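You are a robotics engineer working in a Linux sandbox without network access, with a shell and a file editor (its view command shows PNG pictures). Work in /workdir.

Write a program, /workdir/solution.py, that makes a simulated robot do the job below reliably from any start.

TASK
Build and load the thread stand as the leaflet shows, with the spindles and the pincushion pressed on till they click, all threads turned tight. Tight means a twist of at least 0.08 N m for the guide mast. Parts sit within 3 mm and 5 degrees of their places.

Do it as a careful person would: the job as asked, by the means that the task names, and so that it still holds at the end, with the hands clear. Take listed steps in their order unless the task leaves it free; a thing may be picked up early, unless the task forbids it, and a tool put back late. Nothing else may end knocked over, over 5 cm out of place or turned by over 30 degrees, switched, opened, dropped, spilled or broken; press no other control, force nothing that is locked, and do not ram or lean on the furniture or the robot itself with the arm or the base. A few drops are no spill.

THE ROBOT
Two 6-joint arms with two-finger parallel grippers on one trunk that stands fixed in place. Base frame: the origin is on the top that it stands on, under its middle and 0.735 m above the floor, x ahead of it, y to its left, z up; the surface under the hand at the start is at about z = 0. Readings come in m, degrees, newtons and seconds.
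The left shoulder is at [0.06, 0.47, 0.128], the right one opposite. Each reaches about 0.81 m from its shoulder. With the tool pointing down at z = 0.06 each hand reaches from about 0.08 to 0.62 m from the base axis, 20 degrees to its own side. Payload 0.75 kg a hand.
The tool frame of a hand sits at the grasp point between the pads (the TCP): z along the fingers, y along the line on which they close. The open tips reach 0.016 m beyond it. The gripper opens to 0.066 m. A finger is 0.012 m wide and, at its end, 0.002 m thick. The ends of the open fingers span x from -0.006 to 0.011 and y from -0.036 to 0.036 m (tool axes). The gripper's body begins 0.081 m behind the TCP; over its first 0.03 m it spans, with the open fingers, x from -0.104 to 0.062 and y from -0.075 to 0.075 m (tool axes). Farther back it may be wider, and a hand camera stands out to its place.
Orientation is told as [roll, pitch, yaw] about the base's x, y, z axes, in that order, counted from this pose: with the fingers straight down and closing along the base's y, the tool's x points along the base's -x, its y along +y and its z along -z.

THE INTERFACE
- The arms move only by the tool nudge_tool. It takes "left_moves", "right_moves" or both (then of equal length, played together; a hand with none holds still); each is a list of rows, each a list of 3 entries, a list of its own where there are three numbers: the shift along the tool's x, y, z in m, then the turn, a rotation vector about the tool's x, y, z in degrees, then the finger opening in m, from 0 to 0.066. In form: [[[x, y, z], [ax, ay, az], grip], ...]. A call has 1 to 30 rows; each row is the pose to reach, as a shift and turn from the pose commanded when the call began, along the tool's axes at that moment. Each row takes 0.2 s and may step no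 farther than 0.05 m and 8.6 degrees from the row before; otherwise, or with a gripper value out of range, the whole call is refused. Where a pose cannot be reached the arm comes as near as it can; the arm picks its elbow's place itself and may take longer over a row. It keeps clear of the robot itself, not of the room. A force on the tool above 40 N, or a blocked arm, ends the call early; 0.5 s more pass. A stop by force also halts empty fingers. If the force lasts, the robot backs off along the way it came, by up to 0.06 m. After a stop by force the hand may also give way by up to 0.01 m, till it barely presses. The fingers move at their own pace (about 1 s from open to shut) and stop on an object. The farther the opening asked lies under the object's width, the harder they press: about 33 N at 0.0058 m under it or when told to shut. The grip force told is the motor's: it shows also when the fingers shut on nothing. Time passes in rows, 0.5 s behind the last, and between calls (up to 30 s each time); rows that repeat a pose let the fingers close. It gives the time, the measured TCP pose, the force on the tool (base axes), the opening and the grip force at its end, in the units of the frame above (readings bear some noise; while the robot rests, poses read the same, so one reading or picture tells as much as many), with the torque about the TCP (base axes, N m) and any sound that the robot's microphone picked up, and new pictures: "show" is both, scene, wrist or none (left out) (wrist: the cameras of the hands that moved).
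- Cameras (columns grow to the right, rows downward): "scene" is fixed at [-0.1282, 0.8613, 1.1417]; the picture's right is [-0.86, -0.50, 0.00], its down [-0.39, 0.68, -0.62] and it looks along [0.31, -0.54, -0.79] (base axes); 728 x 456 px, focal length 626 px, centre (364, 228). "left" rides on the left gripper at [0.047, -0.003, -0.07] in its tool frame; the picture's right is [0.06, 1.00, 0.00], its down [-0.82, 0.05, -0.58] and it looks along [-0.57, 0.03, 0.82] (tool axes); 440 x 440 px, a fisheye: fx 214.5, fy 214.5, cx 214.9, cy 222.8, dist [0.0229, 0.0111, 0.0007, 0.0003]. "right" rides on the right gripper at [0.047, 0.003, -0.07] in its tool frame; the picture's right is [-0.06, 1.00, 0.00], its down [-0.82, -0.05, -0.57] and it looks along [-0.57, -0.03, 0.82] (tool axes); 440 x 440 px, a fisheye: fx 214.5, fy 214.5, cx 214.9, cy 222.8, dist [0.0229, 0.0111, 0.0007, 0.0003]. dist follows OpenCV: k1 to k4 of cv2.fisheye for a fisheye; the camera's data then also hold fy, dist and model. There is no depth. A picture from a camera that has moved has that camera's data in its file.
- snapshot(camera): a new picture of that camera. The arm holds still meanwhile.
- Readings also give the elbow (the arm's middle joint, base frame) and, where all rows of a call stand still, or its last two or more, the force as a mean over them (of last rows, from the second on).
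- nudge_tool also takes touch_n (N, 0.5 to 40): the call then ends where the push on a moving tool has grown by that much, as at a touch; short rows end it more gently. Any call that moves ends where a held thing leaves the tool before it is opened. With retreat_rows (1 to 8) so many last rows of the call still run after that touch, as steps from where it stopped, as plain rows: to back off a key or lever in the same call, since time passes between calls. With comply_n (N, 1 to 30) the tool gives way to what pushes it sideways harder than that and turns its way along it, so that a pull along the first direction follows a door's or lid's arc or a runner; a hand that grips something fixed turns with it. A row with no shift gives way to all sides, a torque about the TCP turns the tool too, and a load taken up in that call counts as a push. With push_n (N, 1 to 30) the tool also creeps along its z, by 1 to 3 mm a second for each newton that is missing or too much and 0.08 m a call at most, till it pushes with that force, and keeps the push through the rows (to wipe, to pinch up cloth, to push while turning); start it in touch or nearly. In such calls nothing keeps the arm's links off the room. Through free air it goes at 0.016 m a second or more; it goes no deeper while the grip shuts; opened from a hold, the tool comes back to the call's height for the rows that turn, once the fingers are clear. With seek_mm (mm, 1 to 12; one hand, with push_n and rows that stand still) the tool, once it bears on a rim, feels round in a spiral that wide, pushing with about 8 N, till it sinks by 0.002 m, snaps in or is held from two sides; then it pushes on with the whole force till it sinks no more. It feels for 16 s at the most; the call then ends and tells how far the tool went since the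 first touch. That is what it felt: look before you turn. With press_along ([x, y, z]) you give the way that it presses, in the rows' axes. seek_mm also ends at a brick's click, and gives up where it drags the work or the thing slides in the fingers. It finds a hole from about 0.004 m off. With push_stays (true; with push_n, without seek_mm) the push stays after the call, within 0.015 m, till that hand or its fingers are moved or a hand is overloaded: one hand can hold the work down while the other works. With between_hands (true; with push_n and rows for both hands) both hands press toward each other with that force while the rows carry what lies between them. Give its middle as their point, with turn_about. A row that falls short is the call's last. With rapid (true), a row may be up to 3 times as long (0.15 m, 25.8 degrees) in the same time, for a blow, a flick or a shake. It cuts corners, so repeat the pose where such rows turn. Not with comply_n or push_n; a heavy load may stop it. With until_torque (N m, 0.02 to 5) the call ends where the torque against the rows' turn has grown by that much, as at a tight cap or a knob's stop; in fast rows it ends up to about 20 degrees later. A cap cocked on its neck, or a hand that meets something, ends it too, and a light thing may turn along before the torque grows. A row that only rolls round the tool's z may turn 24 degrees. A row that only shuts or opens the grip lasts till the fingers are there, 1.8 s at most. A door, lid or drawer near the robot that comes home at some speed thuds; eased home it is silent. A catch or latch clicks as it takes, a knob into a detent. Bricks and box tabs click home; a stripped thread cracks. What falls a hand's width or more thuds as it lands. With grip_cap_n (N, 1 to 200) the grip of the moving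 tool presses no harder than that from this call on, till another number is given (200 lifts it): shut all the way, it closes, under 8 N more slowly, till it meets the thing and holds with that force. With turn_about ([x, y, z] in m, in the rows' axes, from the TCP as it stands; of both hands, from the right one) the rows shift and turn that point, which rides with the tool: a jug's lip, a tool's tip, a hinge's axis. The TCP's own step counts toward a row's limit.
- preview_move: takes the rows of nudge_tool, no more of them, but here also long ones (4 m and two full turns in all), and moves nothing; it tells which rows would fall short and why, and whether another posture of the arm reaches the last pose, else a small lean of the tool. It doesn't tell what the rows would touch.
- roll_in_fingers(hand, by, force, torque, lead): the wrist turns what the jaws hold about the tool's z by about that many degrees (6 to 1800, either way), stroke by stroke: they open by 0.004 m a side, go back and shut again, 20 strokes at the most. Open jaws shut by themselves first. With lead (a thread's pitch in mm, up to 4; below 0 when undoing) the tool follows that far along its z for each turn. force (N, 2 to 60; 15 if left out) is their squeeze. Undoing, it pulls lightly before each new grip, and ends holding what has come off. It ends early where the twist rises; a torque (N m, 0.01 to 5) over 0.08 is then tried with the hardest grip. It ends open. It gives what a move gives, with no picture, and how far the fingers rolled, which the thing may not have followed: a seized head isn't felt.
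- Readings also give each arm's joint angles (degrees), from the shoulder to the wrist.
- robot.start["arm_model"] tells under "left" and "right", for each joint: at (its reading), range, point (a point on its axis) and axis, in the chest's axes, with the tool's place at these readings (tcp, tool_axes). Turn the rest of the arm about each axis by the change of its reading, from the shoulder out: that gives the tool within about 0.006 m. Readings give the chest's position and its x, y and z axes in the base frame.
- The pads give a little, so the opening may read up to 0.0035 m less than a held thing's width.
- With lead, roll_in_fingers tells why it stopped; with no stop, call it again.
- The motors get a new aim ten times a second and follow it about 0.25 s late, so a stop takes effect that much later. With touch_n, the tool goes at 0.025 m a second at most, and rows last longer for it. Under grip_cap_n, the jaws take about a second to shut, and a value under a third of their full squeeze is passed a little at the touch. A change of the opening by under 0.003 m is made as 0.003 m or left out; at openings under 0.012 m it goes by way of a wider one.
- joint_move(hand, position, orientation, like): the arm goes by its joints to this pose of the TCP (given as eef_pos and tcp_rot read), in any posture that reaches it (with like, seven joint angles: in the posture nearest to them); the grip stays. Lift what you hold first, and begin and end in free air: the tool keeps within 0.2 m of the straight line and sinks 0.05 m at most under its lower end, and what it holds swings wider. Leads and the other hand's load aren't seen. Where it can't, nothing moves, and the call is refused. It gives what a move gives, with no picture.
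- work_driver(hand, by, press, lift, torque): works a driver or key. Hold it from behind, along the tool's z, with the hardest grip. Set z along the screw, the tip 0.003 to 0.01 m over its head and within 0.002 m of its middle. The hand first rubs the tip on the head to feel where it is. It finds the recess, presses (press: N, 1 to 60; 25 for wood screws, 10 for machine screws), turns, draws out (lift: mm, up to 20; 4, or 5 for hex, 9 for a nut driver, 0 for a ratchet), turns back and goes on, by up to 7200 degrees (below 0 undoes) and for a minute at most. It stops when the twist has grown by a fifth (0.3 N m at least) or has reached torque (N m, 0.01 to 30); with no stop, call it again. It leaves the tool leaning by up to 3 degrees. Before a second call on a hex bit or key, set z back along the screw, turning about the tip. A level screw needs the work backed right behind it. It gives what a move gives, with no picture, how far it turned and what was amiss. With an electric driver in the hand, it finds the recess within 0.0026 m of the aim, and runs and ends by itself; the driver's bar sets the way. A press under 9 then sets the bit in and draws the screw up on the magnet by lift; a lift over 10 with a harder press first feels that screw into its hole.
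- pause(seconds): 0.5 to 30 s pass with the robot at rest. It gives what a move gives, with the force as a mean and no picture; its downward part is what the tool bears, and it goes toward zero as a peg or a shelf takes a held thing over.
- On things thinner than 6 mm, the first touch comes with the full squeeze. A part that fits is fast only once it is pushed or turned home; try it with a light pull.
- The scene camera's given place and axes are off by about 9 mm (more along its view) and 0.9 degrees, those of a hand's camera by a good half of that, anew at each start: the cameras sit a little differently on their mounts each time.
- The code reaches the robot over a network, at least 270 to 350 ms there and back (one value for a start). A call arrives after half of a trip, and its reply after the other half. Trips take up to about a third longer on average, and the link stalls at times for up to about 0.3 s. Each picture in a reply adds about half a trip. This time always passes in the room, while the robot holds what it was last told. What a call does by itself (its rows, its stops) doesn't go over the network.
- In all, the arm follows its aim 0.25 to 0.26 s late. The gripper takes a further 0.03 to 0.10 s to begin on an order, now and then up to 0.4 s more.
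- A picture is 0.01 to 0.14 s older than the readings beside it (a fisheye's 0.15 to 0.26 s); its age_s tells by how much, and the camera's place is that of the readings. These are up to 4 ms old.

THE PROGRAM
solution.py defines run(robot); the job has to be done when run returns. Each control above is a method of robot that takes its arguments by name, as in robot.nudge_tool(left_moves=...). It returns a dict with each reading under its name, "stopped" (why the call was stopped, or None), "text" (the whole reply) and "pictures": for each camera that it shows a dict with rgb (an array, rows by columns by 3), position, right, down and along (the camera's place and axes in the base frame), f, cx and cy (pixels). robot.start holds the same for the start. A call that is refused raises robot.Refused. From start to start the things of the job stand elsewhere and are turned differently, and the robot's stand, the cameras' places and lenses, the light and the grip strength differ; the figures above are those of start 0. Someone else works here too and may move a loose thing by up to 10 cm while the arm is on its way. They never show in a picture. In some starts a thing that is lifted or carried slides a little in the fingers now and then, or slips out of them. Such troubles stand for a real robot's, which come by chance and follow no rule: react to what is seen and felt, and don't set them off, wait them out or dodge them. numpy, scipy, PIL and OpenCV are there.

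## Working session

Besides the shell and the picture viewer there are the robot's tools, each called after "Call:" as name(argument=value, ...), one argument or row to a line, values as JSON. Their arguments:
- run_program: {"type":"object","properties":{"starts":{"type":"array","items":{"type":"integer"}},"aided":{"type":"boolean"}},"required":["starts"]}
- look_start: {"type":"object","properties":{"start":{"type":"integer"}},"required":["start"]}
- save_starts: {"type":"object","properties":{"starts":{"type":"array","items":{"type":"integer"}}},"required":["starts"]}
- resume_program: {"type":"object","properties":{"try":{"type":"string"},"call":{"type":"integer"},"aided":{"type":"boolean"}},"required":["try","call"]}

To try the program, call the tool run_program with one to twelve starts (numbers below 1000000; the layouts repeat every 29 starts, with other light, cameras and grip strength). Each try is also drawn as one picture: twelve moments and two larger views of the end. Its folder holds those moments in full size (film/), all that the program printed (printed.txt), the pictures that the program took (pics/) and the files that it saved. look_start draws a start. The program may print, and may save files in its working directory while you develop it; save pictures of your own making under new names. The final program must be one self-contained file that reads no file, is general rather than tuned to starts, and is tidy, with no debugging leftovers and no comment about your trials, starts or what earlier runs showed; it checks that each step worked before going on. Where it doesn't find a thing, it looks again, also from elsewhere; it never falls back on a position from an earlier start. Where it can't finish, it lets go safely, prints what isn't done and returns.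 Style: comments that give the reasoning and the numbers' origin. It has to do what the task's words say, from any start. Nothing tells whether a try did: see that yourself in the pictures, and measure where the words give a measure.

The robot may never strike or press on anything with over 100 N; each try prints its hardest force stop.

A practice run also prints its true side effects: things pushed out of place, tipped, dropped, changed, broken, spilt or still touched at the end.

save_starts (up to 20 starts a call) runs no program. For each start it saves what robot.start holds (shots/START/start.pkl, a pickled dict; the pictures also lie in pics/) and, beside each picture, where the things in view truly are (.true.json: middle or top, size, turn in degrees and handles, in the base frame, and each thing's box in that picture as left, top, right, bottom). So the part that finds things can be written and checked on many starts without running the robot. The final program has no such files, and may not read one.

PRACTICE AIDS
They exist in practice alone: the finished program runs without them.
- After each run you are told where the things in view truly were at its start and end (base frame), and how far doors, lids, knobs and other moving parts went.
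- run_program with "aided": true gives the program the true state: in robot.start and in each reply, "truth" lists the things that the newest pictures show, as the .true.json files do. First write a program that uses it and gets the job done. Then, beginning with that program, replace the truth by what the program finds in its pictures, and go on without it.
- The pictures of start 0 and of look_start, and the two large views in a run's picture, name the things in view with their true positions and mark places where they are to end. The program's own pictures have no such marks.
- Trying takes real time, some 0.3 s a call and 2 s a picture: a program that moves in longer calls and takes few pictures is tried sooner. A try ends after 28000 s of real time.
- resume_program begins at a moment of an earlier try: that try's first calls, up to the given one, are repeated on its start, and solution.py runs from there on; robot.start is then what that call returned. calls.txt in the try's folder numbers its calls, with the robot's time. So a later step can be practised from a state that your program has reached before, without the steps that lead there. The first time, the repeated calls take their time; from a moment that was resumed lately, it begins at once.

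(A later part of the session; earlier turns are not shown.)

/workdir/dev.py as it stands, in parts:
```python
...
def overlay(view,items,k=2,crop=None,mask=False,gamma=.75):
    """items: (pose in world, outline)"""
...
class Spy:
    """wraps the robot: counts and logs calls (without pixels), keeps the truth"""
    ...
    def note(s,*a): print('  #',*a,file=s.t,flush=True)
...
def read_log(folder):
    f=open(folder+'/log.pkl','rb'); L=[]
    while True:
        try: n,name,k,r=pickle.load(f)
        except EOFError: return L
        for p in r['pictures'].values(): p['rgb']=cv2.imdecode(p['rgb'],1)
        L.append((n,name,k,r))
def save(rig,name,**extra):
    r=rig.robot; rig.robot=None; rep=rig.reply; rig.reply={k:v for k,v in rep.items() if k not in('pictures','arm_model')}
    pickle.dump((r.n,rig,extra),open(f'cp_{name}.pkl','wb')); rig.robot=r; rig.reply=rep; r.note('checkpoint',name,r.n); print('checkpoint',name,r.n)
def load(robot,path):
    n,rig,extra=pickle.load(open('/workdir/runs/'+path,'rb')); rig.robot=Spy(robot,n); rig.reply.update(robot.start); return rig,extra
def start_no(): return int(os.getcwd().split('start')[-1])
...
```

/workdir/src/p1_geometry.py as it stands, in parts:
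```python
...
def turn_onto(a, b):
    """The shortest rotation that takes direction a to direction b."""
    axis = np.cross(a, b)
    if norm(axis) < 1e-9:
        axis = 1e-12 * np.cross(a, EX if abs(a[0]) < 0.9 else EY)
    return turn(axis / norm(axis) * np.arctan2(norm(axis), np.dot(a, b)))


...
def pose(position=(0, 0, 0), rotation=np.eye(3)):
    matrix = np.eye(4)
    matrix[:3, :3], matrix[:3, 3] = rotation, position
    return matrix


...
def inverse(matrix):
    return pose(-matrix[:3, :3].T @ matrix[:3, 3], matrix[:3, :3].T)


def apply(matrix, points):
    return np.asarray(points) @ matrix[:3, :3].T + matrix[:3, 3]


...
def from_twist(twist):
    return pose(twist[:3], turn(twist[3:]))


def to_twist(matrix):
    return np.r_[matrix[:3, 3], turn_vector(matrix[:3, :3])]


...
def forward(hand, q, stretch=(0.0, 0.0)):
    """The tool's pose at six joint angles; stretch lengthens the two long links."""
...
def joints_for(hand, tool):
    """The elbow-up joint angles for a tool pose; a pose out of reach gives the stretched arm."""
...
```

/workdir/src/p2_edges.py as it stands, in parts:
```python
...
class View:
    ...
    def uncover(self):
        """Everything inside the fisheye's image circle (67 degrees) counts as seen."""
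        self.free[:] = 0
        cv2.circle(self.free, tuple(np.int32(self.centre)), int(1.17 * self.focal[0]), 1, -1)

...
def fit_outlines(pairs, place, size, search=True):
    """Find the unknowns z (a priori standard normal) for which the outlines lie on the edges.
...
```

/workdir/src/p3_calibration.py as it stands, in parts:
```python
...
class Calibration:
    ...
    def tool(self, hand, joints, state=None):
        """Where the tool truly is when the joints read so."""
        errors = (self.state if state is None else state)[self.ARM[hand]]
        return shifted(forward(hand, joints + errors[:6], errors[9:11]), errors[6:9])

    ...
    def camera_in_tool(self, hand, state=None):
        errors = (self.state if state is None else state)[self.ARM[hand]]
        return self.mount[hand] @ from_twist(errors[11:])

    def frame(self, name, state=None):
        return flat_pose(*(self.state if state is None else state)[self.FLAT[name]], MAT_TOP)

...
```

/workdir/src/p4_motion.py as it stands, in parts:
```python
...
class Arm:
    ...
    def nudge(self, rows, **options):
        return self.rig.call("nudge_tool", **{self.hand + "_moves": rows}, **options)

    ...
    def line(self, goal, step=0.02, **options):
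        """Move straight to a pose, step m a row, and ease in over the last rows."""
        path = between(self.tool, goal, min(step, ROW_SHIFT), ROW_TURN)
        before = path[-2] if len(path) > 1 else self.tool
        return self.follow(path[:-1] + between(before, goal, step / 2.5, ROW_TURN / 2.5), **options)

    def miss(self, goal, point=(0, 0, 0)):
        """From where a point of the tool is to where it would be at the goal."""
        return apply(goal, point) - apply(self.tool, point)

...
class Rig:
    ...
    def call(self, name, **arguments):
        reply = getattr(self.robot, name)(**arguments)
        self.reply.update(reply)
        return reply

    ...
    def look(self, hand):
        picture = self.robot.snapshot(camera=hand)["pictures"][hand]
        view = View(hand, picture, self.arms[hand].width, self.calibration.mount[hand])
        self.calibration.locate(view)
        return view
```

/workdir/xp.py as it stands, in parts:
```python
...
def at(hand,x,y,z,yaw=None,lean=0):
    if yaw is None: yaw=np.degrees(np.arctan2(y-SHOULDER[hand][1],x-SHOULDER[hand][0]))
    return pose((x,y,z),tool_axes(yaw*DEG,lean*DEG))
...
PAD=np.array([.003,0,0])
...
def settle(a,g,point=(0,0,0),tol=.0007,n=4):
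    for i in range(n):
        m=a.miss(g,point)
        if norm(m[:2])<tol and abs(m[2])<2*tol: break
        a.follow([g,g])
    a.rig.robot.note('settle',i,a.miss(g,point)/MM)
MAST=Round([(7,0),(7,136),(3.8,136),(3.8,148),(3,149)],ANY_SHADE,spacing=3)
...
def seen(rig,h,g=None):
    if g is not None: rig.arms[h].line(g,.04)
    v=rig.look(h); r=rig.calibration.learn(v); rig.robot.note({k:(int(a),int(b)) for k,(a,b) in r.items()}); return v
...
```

View /workdir/v/m.png

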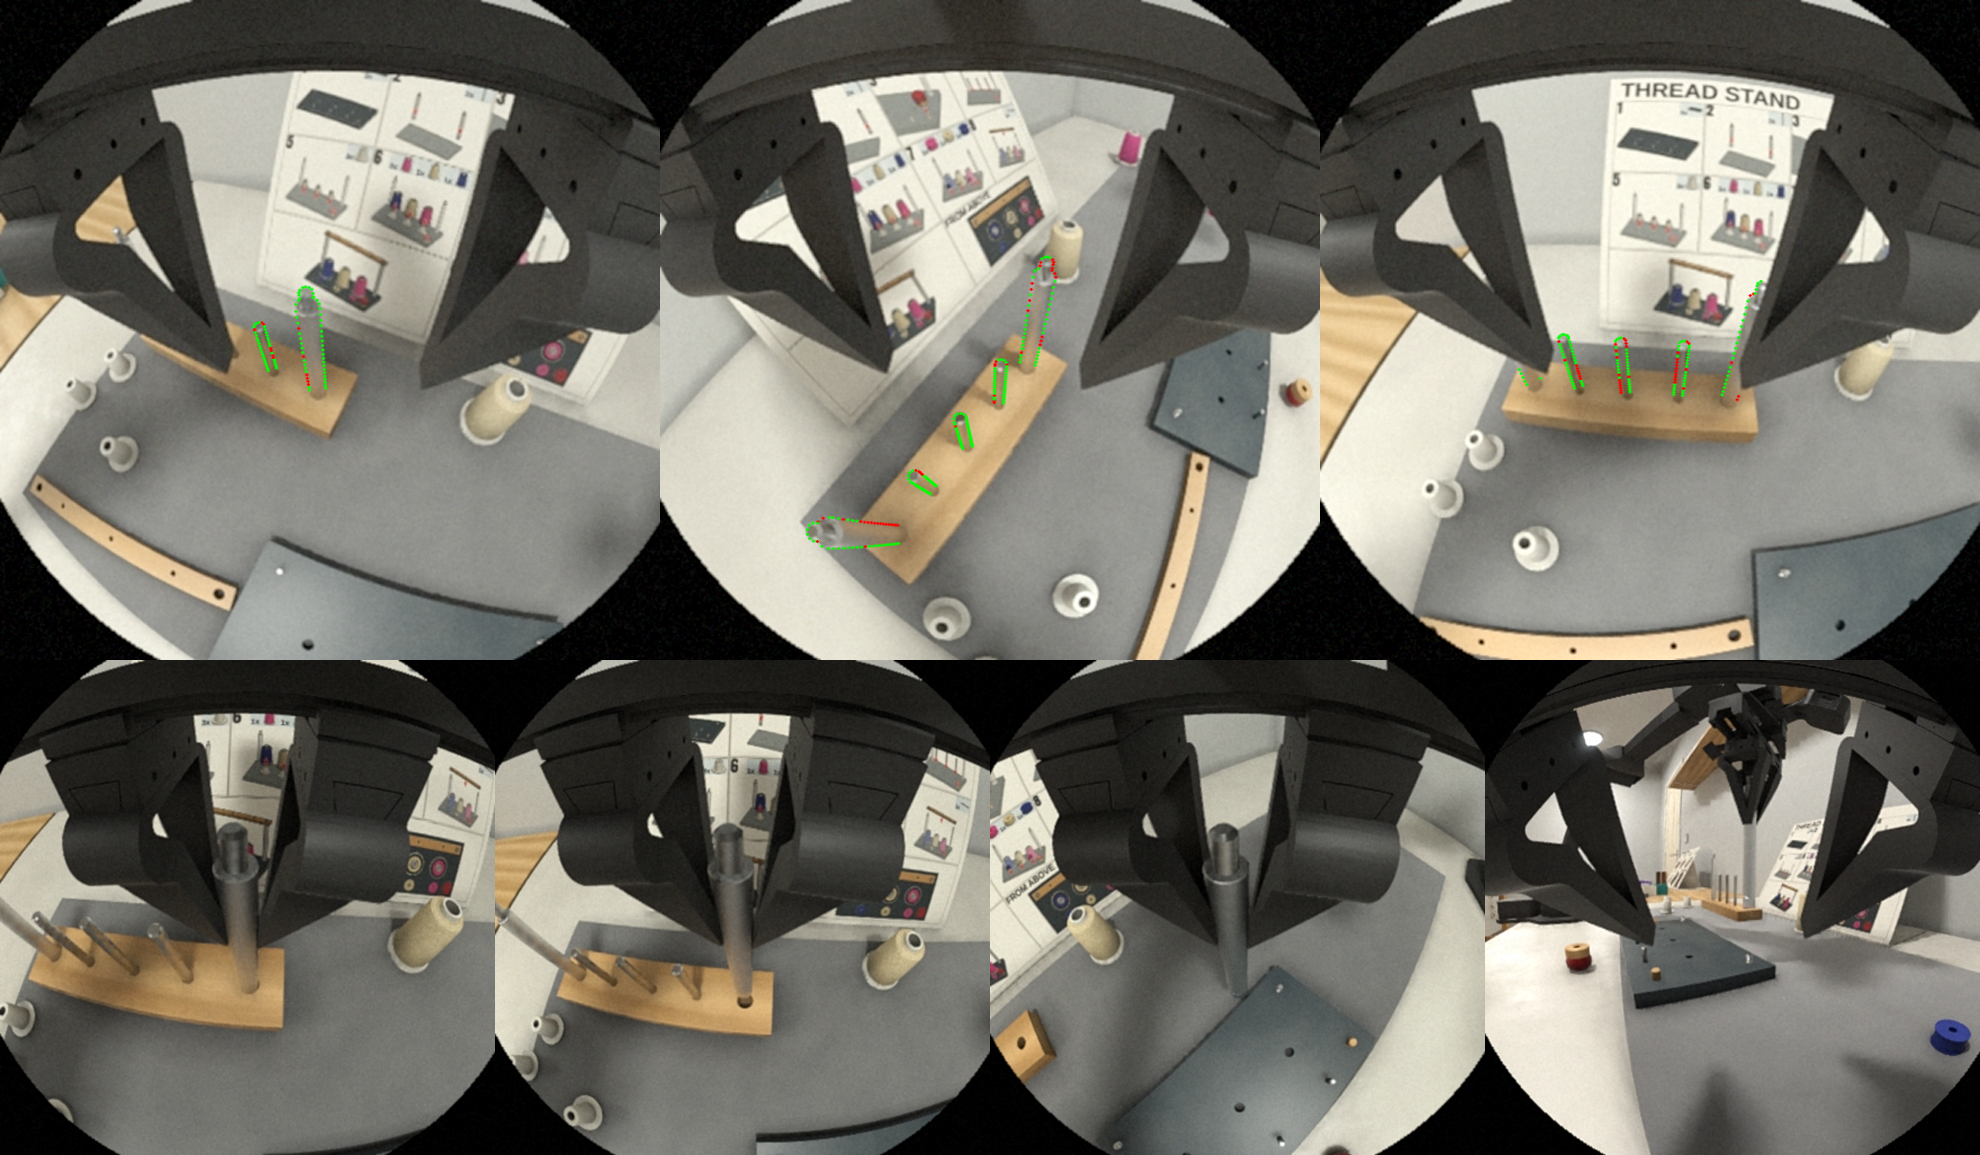

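```bash
cd /workdir && grep -E '^(74|76) ' runs/011_start18/trace.txt | cut -c130-900; python3 - <<'E'
from dev import *
for n,name,k,r in read_log('runs/011_start18'):
    if n in(74,76): print(r['left_joint angles'],r['right_joint angles'],r['stopped'])
n,rig,_=pickle.load(open('runs/011_start18/cp_held.pkl','rb')); c=rig.calibration; print(c.state[:6]/DEG,c.state[17:23]/DEG,c.state[34:])
E
```

```text
  left hand out of reach, approached as far as the arm can: row 13 (row 13: the arm would meet the other arm; short by 0.008 m and 1.0 degrees)
0  right hand out of reach, approached as far as the arm can: row 12 (row 12: the arm can't take that pose from this posture; short by 0.012 m and 4.0 degrees)
[57.8, 44.7, 0.0, 30.3, -1.9, 105.5, 8.9] [57.2, 15.4, 0.0, 69.7, 1.7, 94.7, -29.1] None
[57.8, 45.0, 0.0, 29.6, -1.9, 105.8, 8.9] [57.7, -6.4, 0.0, 137.6, 51.3, 4.6, -54.1] None
[-0.42  0.06 -0.11  1.74 -0.12 -2.23] [ 0.56 -0.26  0.1  -1.32 -0.6  -3.03] [ 0.38  0.05 -1.57  0.28  0.09 -1.54]
```

```bash
cd /workdir
cat >> xp.py <<'E'
def in_hand(rig,h,outline,inh,shift=(1.5,.5,2),tilt=(.5,2),name=None):
    v=seen(rig,h); v.uncover(); C=inverse(rig.calibration.camera_in_tool(h)); sp=np.r_[np.array(shift)*MM,np.array(tilt)*DEG,0]; pad=pose(PAD+.008*UP)
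    P=lambda z:pad@from_twist(sp*np.r_[z,0])@inverse(pad)@inh
    f=fit_outlines([(v,outline)],lambda z:[C@P(z)],5); new=P(f.z); rig.robot.note('in hand',sp[:5]*f.z*[1e3,1e3,1e3,57,57],f.found,f.seen,new[:3,3]/MM,new[:3,2])
    if name: cv2.imwrite(name+'.png',overlay(v,[(v.tool@new,outline)],3,(220,220,130))[::-1,::-1,::-1])
    return new
def upright(a,inh,p,yaw=None):
    """tool pose that stands the held part upright with its origin at p, turning least"""
    T=a.tool; R=turn_onto((T@inh)[:3,2],UP)@T[:3,:3]
    return pose(p-R@inh[:3,3],R)
E
cat > solution.py <<'E'
import sys; sys.path.insert(0,'/workdir')
from xp import *
def run(robot):
    rig,X=load(robot,'011_start18/cp_held.pkl'); cal=rig.calibration; note=rig.robot.note; inh=X['inh']
    L,R=rig.arms['left'],rig.arms['right']
    seen(rig,'right',at('right',.3,-.22,.08,80,35))
    inh=in_hand(rig,'left',MAST.outline,inh,name='o1')
    st=lambda z:upright(L,inh,apply(cal.frame('plate'),STUDS[1]+z*UP))
    L.line(st(.035)); L.line(st(.016),.008); note(L.miss(st(.016),inh[:3,3])/MM)
    inh=in_hand(rig,'left',MAST.outline,inh,name='o2'); settle(L,st(.013),inh[:3,3]); seen(rig,'right'); save(rig,'over',inh=inh)
    foot=lambda:note('foot',(apply(inverse(cal.frame('plate'))@L.tool,inh[:3,3])-STUDS[1])/MM)
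    foot(); L.line(st(-.002),.003,touch_n=5); foot(); seen(rig,'right'); in_hand(rig,'left',MAST.outline,inh,name='o3')
    save(rig,'on',inh=inh)
    for i in range(3):
        r=rig.call('roll_in_fingers',hand='left',by=720,lead=1.0,torque=.15); foot(); seen(rig,'right'); rig.look('left')
E
```

```text
(no output)
```

Call:
resume_program(
  try="011_start18",
  call=77,
  aided=true,
)

```text
start 18: the program ran to its end; ended at 204 s after 23 calls; force stops 0; side effects: none; picture: runs/012_start18/film.png
truly, at the start (base frame, m): thread stand base middle [0.38, 0.05, 0.024], turned -90.0 degrees; cone holder middle [0.402, 0.455, 0.024], turned -87.0 degrees; quilting thread cone middle [0.395, -0.396, 0.039], turned 86.0 degrees; large metal bobbin middle [0.38, -0.194, 0.015], turned -130.0 degrees; cone holder middle [0.349, 0.479, 0.024], turned 105.0 degrees; quilting thread cone middle [0.512, 0.087, 0.042], turned -56.0 degrees; large metal bobbin middle [0.379, -0.304, 0.015], turned 120.0 degrees; cone holder middle [0.329, 0.385, 0.024], turned 14.0 degrees; quilting thread cone middle [0.545, -0.324, 0.042], turned 157.0 degrees; large metal bobbin middle [0.335, -0.253, 0.015], turned -21.0 degrees; thread guide bar middle [0.258, 0.343, 0.014], turned -79.0 degrees; steel spindle middle [0.47, 0.375, 0.058], turned 90.0 degrees; steel spindle middle [0.47, 0.33, 0.058], turned 90.0 degrees; steel spindle middle [0.47, 0.285, 0.058], turned 90.0 degrees; guide mast middle [0.47, 0.42, 0.088], turned 90.0 degrees; guide mast middle [0.47, 0.24, 0.088], turned 90.0 degrees
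truly, at the end (base frame, m): thread stand base middle [0.28, 0.089, 0.024], turned -88.0 degrees; cone holder middle [0.402, 0.455, 0.024], turned -88.0 degrees; quilting thread cone middle [0.395, -0.396, 0.039], turned 86.0 degrees; large metal bobbin middle [0.38, -0.194, 0.015], turned -130.0 degrees; cone holder middle [0.349, 0.479, 0.024], turned 105.0 degrees; quilting thread cone middle [0.512, 0.087, 0.042], turned -56.0 degrees; large metal bobbin middle [0.379, -0.304, 0.015], turned 120.0 degrees; cone holder middle [0.329, 0.385, 0.024], turned 14.0 degrees; quilting thread cone middle [0.545, -0.324, 0.042], turned 157.0 degrees; large metal bobbin middle [0.335, -0.253, 0.015], turned -21.0 degrees; thread guide bar middle [0.258, 0.343, 0.014], turned -79.0 degrees; steel spindle middle [0.47, 0.375, 0.058], turned 90.0 degrees; steel spindle middle [0.47, 0.33, 0.058], turned 90.0 degrees; steel spindle middle [0.47, 0.285, 0.058], turned 90.0 degrees; guide mast middle [0.47, 0.42, 0.088], turned 90.0 degrees; guide mast middle [0.304, 0.066, 0.03], turned -145.0 degrees
checkpoint over 88
checkpoint on 91
```

```bash
cd /workdir && cut -c1-420 runs/012_start18/trace.txt | grep -v snapshot | tail -n +2; python3 - <<'E'
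import cv2,glob,numpy as np
d='/workdir/runs/012_start18/'
f=sorted(glob.glob(d+'pics/*t.png'))
R=lambda im:cv2.resize(im,(480,480),interpolation=cv2.INTER_CUBIC)
a=[R(cv2.imread(d+f'o{i}.png')) for i in(1,2,3)]+[R(cv2.imread(x)[::-1,::-1][90:350,90:350]) for x in f if 'left' in x][-3:-2]
b=[R(cv2.imread(x)[::-1,::-1][60:320,90:350]) for x in f if 'right' in x][-5:-1]
cv2.imwrite('/workdir/v/m.png',np.vstack([np.hstack(a),np.hstack(b)]))
E
```

```text
78 nudge_tool {'right_moves': 6} t157.0 [ 301.2 -217.7   80.8] [3.5, -35.7, 74.6] F[-4.7, -3.3, -1.5] T[0.05, -0.09, -0.14] w66.0 f0  
  # {'mat': (60, 86), 'plate': (105, 190)}
  # {'mat': (41, 47), 'plate': (147, 167)}
  # in hand [ 0.    2.24  0.1   0.38 -0.56] [53.] [70] [  2.35  -1.37 106.65] [ 0.01  0.01 -1.  ]
81 nudge_tool {'left_moves': 4} t160.1 [332.1 -14.7 145.8] [2.7, 2.2, -47.9] F[3.0, -5.0, -2.5] T[0.11, 0.15, -0.07] w12.5 f31  
82 nudge_tool {'left_moves': 3} t161.5 [334.1 -20.4 157.7] [2.2, -0.9, -48.0] F[-0.4, -0.1, -1.1] T[0.16, 0.14, -0.02] w12.5 f31  
  # [ -0.79  -0.61 -11.5 ]
  # {'mat': (38, 41), 'plate': (116, 134)}
  # in hand [-0.68  0.25 -0.41 -0.07 -0.83] [52.] [70] [  0.23  -1.   106.23] [ 0.02  0.01 -1.  ]
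84 nudge_tool {'left_moves': 2} t163.6 [331.4 -19.6 146.6] [2.2, 0.9, -47.8] F[-2.5, 5.0, -0.7] T[-0.12, -0.13, 0.01] w12.5 f31  
85 nudge_tool {'left_moves': 2} t164.9 [331.7 -20.1 138.3] [2.3, 1.5, -47.9] F[3.7, -7.5, 5.6] T[0.21, 0.23, 0.0] w12.5 f32  
86 nudge_tool {'left_moves': 2} t166.2 [334.  -19.1 144.1] [2.4, 0.9, -47.9] F[-2.9, 5.1, -1.2] T[-0.16, -0.02, -0.05] w12.5 f31  
87 nudge_tool {'left_moves': 2} t167.5 [331.9 -20.4 143.6] [2.3, 1.0, -48.1] F[0.0, 0.3, 0.6] T[0.12, -0.01, 0.03] w12.5 f30  
  # settle 3 [ 1.89 -1.63 -0.93]
  # {'mat': (59, 87), 'plate': (93, 186)}
  # checkpoint over 88
  # foot [-1.69 -1.83 13.93]
89 nudge_tool {'left_moves': 8, 'touch_n': 5} t169.8 [331.5 -21.5 138.2] [2.2, 1.4, -48.4] F[-3.4, 5.8, -1.1] T[-0.13, -0.15, 0.01] w12.5 f31 STOP:stopped in row 3 (left hand): the force on the tool changed by as much as was asked; the commanded pose now lies on the row's line, as far along as the tool got stopped in row 3 (left hand): the force on the tool changed by as much as was asked; the commanded pose now lies
  # foot [-1.05 -2.88  8.56]
  # {'mat': (58, 86), 'plate': (72, 186)}
  # {'mat': (34, 38), 'plate': (103, 134)}
  # in hand [-0.08  0.02 -0.33 -0.1   0.28] [48.] [70] [  0.63  -0.8  105.91] [ 0.02  0.01 -1.  ]
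  # checkpoint on 91
92 roll_in_fingers {'hand': 'left', 'by': 720, 'lead': 1.0, 'torque': 0.15} t195.5 [330.7 -19.1  97.6] [0.0, 5.4, -84.4] F[8.1, -14.7, 0.5] T[0.22, 0.02, 0.01] w0.0 f0 STOP:the grip shut on nothing fingers rolled: 19.0 strokes: 1 stopped: the grip shut on nothing
  # foot [ -9.31  -6.17 -31.72]
  # {'mat': (58, 86), 'plate': (87, 184)}
95 roll_in_fingers {'hand': 'left', 'by': 720, 'lead': 1.0, 'torque': 0.15} t199.1 [330.9 -18.9  98.6] [0.1, 5.4, -84.4] F[6.3, -11.4, -0.3] T[0.15, 0.01, 0.0] w0.0 f0 STOP:the jaws are shut, and hold nothing fingers rolled: 0.0 strokes: 0 stopped: the jaws are shut, and hold nothing
  # foot [ -9.51  -5.77 -30.73]
  # {'mat': (60, 86), 'plate': (85, 185)}
98 roll_in_fingers {'hand': 'left', 'by': 720, 'lead': 1.0, 'torque': 0.15} t202.6 [330.8 -19.   99.5] [0.1, 5.3, -84.4] F[5.9, -10.5, 0.7] T[0.11, 0.02, 0.05] w0.0 f0 STOP:the jaws are shut, and hold nothing fingers rolled: 0.0 strokes: 0 stopped: the jaws are shut, and hold nothing
  # foot [ -9.22  -5.86 -29.84]
  # {'mat': (58, 86), 'plate': (85, 185)}
```

View /workdir/v/m.png

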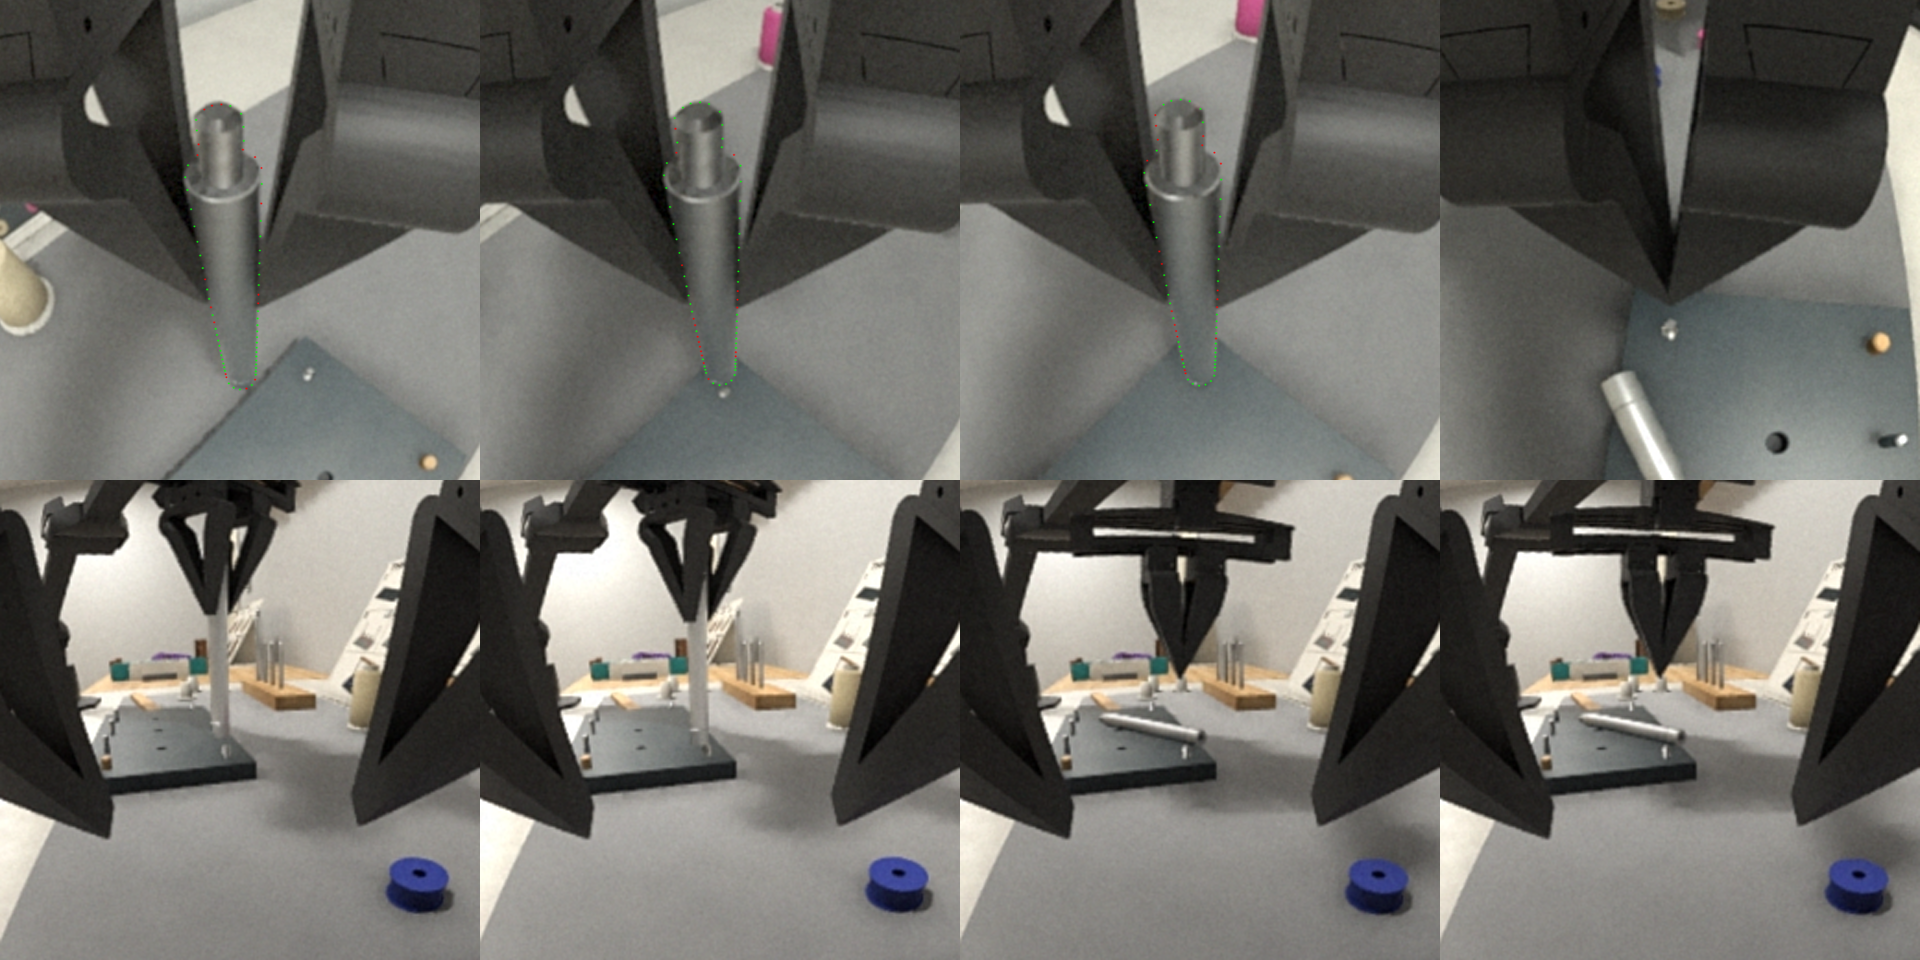

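```bash
cd /workdir
cat > solution.py <<'E'
import sys; sys.path.insert(0,'/workdir')
from xp import *
def run(robot):
    rig=Rig(Spy(robot)); h='left' if start_no()%2 else 'right'; s=SIDE[h]; o='right' if h=='left' else 'left'; a=rig.arms[h]; D=[]; rng=np.random.default_rng(start_no())
    rig.arms[o].line(at(o,.36,-.36*s,.26,0))
    def anchor(g):
        nonlocal cmd
        e=Rotation.from_matrix(g[:3,:3]@TOOL_DOWN).as_euler('xyz',degrees=True)
        r=rig.call('joint_move',hand=h,position=list(g[:3,3]),orientation=list(e)); cmd=g; D.append(('anchor',[joints_for(h,g)],r))
    def go(tag,Q):
        nonlocal cmd
        P=[forward(h,q) for q in Q]; r=a.nudge([[list(t[:3]),list(t[3:]/DEG),OPEN] for t in(to_twist(inverse(cmd)@p) for p in P)]); cmd=P[-1]; D.append((tag,Q,r))
    cmd=None
    for P in((.32,.0,.17),(.28,.1*s,.15),(.3,.2*s,.14)):
        g=at(h,*P); anchor(g); q0=joints_for(h,g); q=q0.copy()
        for j in(1,2,4):
            for d in(2.5,-.5,-.5,-.5,-.5,-.5,-.5,.5,.5,.5,-1):
                q=q+np.eye(6)[j]*d*DEG; go('j%d %.1f'%(j,d),[q])
        for k in range(14):
            n=joints_for(h,pose(rng.normal(size=3)*[.008,.008,.012])@g)+rng.normal(size=6)*DEG*[0,0,0,1,1,1]; go('rnd',[(q+n)/2,n]); q=n
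    pickle.dump((h,[(t,Q,{k:v for k,v in r.items() if k!='pictures'}) for t,Q,r in D]),open('fric.pkl','wb'))
E
```

```text
(no output)
```

Call:
run_program(
  starts=[3,4,15,20],
  aided=true,
)

```text
start 3: the program ran to its end; ended at 171 s after 145 calls; force stops 0; side effects: none; picture: runs/013_start3/film.png
truly, at the start (base frame, m): thread stand base middle [0.38, 0.05, 0.024], turned -90.0 degrees; cone holder middle [0.405, 0.416, 0.024], turned 72.0 degrees; quilting thread cone middle [0.451, -0.47, 0.033], turned 84.0 degrees; large metal bobbin middle [0.327, -0.177, 0.015], turned 62.0 degrees; cone holder middle [0.342, 0.257, 0.024], turned -73.0 degrees; quilting thread cone middle [0.511, 0.086, 0.042], turned 54.0 degrees; large metal bobbin middle [0.358, -0.294, 0.015], turned -152.0 degrees; cone holder middle [0.531, 0.435, 0.024], turned -178.0 degrees; quilting thread cone middle [0.497, -0.316, 0.042], turned 164.0 degrees; large metal bobbin middle [0.359, -0.368, 0.015], turned 177.0 degrees; thread guide bar middle [0.249, 0.126, 0.014], turned 105.0 degrees; steel spindle middle [0.47, 0.375, 0.058], turned 90.0 degrees; steel spindle middle [0.47, 0.33, 0.058], turned 90.0 degrees; steel spindle middle [0.47, 0.285, 0.058], turned 90.0 degrees; guide mast middle [0.47, 0.42, 0.088], turned 90.0 degrees; guide mast middle [0.47, 0.24, 0.088], turned 90.0 degrees
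truly, at the end (base frame, m): thread stand base middle [0.38, 0.05, 0.024], turned -90.0 degrees; cone holder middle [0.405, 0.416, 0.024], turned 72.0 degrees; quilting thread cone middle [0.451, -0.47, 0.033], turned 84.0 degrees; large metal bobbin middle [0.327, -0.177, 0.015], turned 62.0 degrees; cone holder middle [0.342, 0.257, 0.024], turned -73.0 degrees; quilting thread cone middle [0.511, 0.086, 0.042], turned 54.0 degrees; large metal bobbin middle [0.358, -0.294, 0.015], turned -152.0 degrees; cone holder middle [0.531, 0.435, 0.024], turned -178.0 degrees; quilting thread cone middle [0.497, -0.316, 0.042], turned 164.0 degrees; large metal bobbin middle [0.359, -0.368, 0.015], turned 177.0 degrees; thread guide bar middle [0.249, 0.126, 0.014], turned 105.0 degrees; steel spindle middle [0.47, 0.375, 0.058], turned 90.0 degrees; steel spindle middle [0.47, 0.33, 0.058], turned 90.0 degrees; steel spindle middle [0.47, 0.285, 0.058], turned 90.0 degrees; guide mast middle [0.47, 0.42, 0.088], turned 90.0 degrees; guide mast middle [0.47, 0.24, 0.088], turned 90.0 degrees

start 4: the program ran to its end; ended at 170 s after 145 calls; force stops 0; side effects: none; picture: runs/013_start4/film.png
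truly, at the start (base frame, m): thread stand base middle [0.38, 0.05, 0.024], turned -90.0 degrees; cone holder middle [0.388, 0.336, 0.024], turned -87.0 degrees; quilting thread cone middle [0.446, -0.465, 0.033], turned 110.0 degrees; large metal bobbin middle [0.347, -0.378, 0.015], turned 7.0 degrees; cone holder middle [0.436, 0.492, 0.02], turned -64.0 degrees; quilting thread cone middle [0.494, -0.021, 0.042], turned -147.0 degrees; large metal bobbin middle [0.321, -0.111, 0.015], turned -1.0 degrees; cone holder middle [0.368, 0.234, 0.024], turned -155.0 degrees; quilting thread cone middle [0.432, -0.34, 0.042], turned 3.0 degrees; large metal bobbin middle [0.348, -0.218, 0.015], turned -172.0 degrees; thread guide bar middle [0.224, 0.317, 0.014], turned -137.0 degrees; steel spindle middle [0.47, 0.375, 0.058], turned 90.0 degrees; steel spindle middle [0.47, 0.33, 0.058], turned 90.0 degrees; steel spindle middle [0.47, 0.285, 0.058], turned 90.0 degrees; guide mast middle [0.47, 0.42, 0.088], turned 90.0 degrees; guide mast middle [0.47, 0.24, 0.088], turned 90.0 degrees
truly, at the end (base frame, m): thread stand base middle [0.38, 0.05, 0.024], turned -90.0 degrees; cone holder middle [0.388, 0.336, 0.024], turned -87.0 degrees; quilting thread cone middle [0.446, -0.465, 0.033], turned 110.0 degrees; large metal bobbin middle [0.347, -0.378, 0.015], turned 7.0 degrees; cone holder middle [0.436, 0.492, 0.02], turned -64.0 degrees; quilting thread cone middle [0.494, -0.021, 0.042], turned -147.0 degrees; large metal bobbin middle [0.321, -0.111, 0.015], turned -1.0 degrees; cone holder middle [0.368, 0.234, 0.024], turned -155.0 degrees; quilting thread cone middle [0.432, -0.34, 0.042], turned 3.0 degrees; large metal bobbin middle [0.348,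 -0.218, 0.015], turned -172.0 degrees; thread guide bar middle [0.224, 0.317, 0.014], turned -137.0 degrees; steel spindle middle [0.47, 0.375, 0.058], turned 90.0 degrees; steel spindle middle [0.47, 0.33, 0.058], turned 90.0 degrees; steel spindle middle [0.47, 0.285, 0.058], turned 90.0 degrees; guide mast middle [0.47, 0.42, 0.088], turned 90.0 degrees; guide mast middle [0.47, 0.24, 0.088], turned 90.0 degrees

start 15: the program ran to its end; ended at 170 s after 145 calls; force stops 0; side effects: none; picture: runs/013_start15/film.png
truly, at the start (base frame, m): thread stand base middle [0.38, 0.05, 0.024], turned -90.0 degrees; cone holder middle [0.547, 0.297, 0.024], turned 147.0 degrees; quilting thread cone middle [0.443, -0.353, 0.042], turned 112.0 degrees; large metal bobbin middle [0.321, -0.36, 0.015], turned -149.0 degrees; cone holder middle [0.375, 0.33, 0.024], turned 90.0 degrees; quilting thread cone middle [0.52, 0.025, 0.042], turned -33.0 degrees; large metal bobbin middle [0.314, -0.201, 0.015], turned -44.0 degrees; cone holder middle [0.388, 0.493, 0.02], turned 29.0 degrees; quilting thread cone middle [0.453, -0.207, 0.042], turned -97.0 degrees; large metal bobbin middle [0.342, -0.115, 0.015], turned -82.0 degrees; thread guide bar middle [0.147, 0.117, 0.005], turned 81.0 degrees; steel spindle middle [0.47, 0.375, 0.058], turned 90.0 degrees; steel spindle middle [0.47, 0.33, 0.058], turned 90.0 degrees; steel spindle middle [0.47, 0.285, 0.058], turned 90.0 degrees; guide mast middle [0.47, 0.42, 0.088], turned 90.0 degrees; guide mast middle [0.47, 0.24, 0.088], turned 90.0 degrees
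truly, at the end (base frame, m): thread stand base middle [0.38, 0.05, 0.024], turned -90.0 degrees; cone holder middle [0.547, 0.297, 0.024], turned 147.0 degrees; quilting thread cone middle [0.443, -0.353, 0.042], turned 112.0 degrees; large metal bobbin middle [0.321, -0.36, 0.015], turned -149.0 degrees; cone holder middle [0.375, 0.33, 0.024], turned 90.0 degrees; quilting thread cone middle [0.52, 0.025, 0.042], turned -33.0 degrees; large metal bobbin middle [0.314, -0.201, 0.015], turned -44.0 degrees; cone holder middle [0.388, 0.493, 0.02], turned 29.0 degrees; quilting thread cone middle [0.453, -0.207, 0.042], turned -97.0 degrees; large metal bobbin middle [0.342, -0.115, 0.015], turned -82.0 degrees; thread guide bar middle [0.147, 0.117, 0.005], turned 81.0 degrees; steel spindle middle [0.47, 0.375, 0.058], turned 90.0 degrees; steel spindle middle [0.47, 0.33, 0.058], turned 90.0 degrees; steel spindle middle [0.47, 0.285, 0.058], turned 90.0 degrees; guide mast middle [0.47, 0.42, 0.088], turned 90.0 degrees; guide mast middle [0.47, 0.24, 0.088], turned 90.0 degrees

start 20: the program ran to its end; ended at 170 s after 145 calls; force stops 0; side effects: none; picture: runs/013_start20/film.png
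truly, at the start (base frame, m): thread stand base middle [0.38, 0.05, 0.024], turned -90.0 degrees; cone holder middle [0.34, 0.469, 0.024], turned 108.0 degrees; quilting thread cone middle [0.422, -0.365, 0.042], turned 53.0 degrees; large metal bobbin middle [0.333, -0.211, 0.015], turned 151.0 degrees; cone holder middle [0.542, 0.44, 0.024], turned 38.0 degrees; quilting thread cone middle [0.509, 0.007, 0.042], turned -49.0 degrees; large metal bobbin middle [0.312, -0.137, 0.015], turned 139.0 degrees; cone holder middle [0.377, 0.29, 0.024], turned 87.0 degrees; quilting thread cone middle [0.531, -0.373, 0.042], turned -29.0 degrees; large metal bobbin middle [0.319, -0.344, 0.015], turned 137.0 degrees; thread guide bar middle [0.238, 0.349, 0.014], turned 111.0 degrees; steel spindle middle [0.47, 0.375, 0.058], turned 90.0 degrees; steel spindle middle [0.47, 0.33, 0.058], turned 90.0 degrees; steel spindle middle [0.47, 0.285, 0.058], turned 90.0 degrees; guide mast middle [0.47, 0.42, 0.088], turned 90.0 degrees; guide mast middle [0.47, 0.24, 0.088], turned 90.0 degrees
truly, at the end (base frame, m): thread stand base middle [0.38, 0.05, 0.024], turned -90.0 degrees; cone holder middle [0.34, 0.469, 0.024], turned 108.0 degrees; quilting thread cone middle [0.422, -0.365, 0.042], turned 53.0 degrees; large metal bobbin middle [0.333, -0.211, 0.015], turned 151.0 degrees; cone holder middle [0.542, 0.44, 0.024], turned 38.0 degrees; quilting thread cone middle [0.509, 0.007, 0.042], turned -49.0 degrees; large metal bobbin middle [0.312, -0.137, 0.015], turned 139.0 degrees; cone holder middle [0.377, 0.29, 0.024], turned 87.0 degrees; quilting thread cone middle [0.531, -0.373, 0.042], turned -29.0 degrees; large metal bobbin middle [0.319, -0.344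, 0.015], turned 137.0 degrees; thread guide bar middle [0.238, 0.349, 0.014], turned 111.0 degrees; steel spindle middle [0.47, 0.375, 0.058], turned 90.0 degrees; steel spindle middle [0.47, 0.33, 0.058], turned 90.0 degrees; steel spindle middle [0.47, 0.285, 0.058], turned 90.0 degrees; guide mast middle [0.47, 0.42, 0.088], turned 90.0 degrees; guide mast middle [0.47, 0.24, 0.088], turned 90.0 degrees
```

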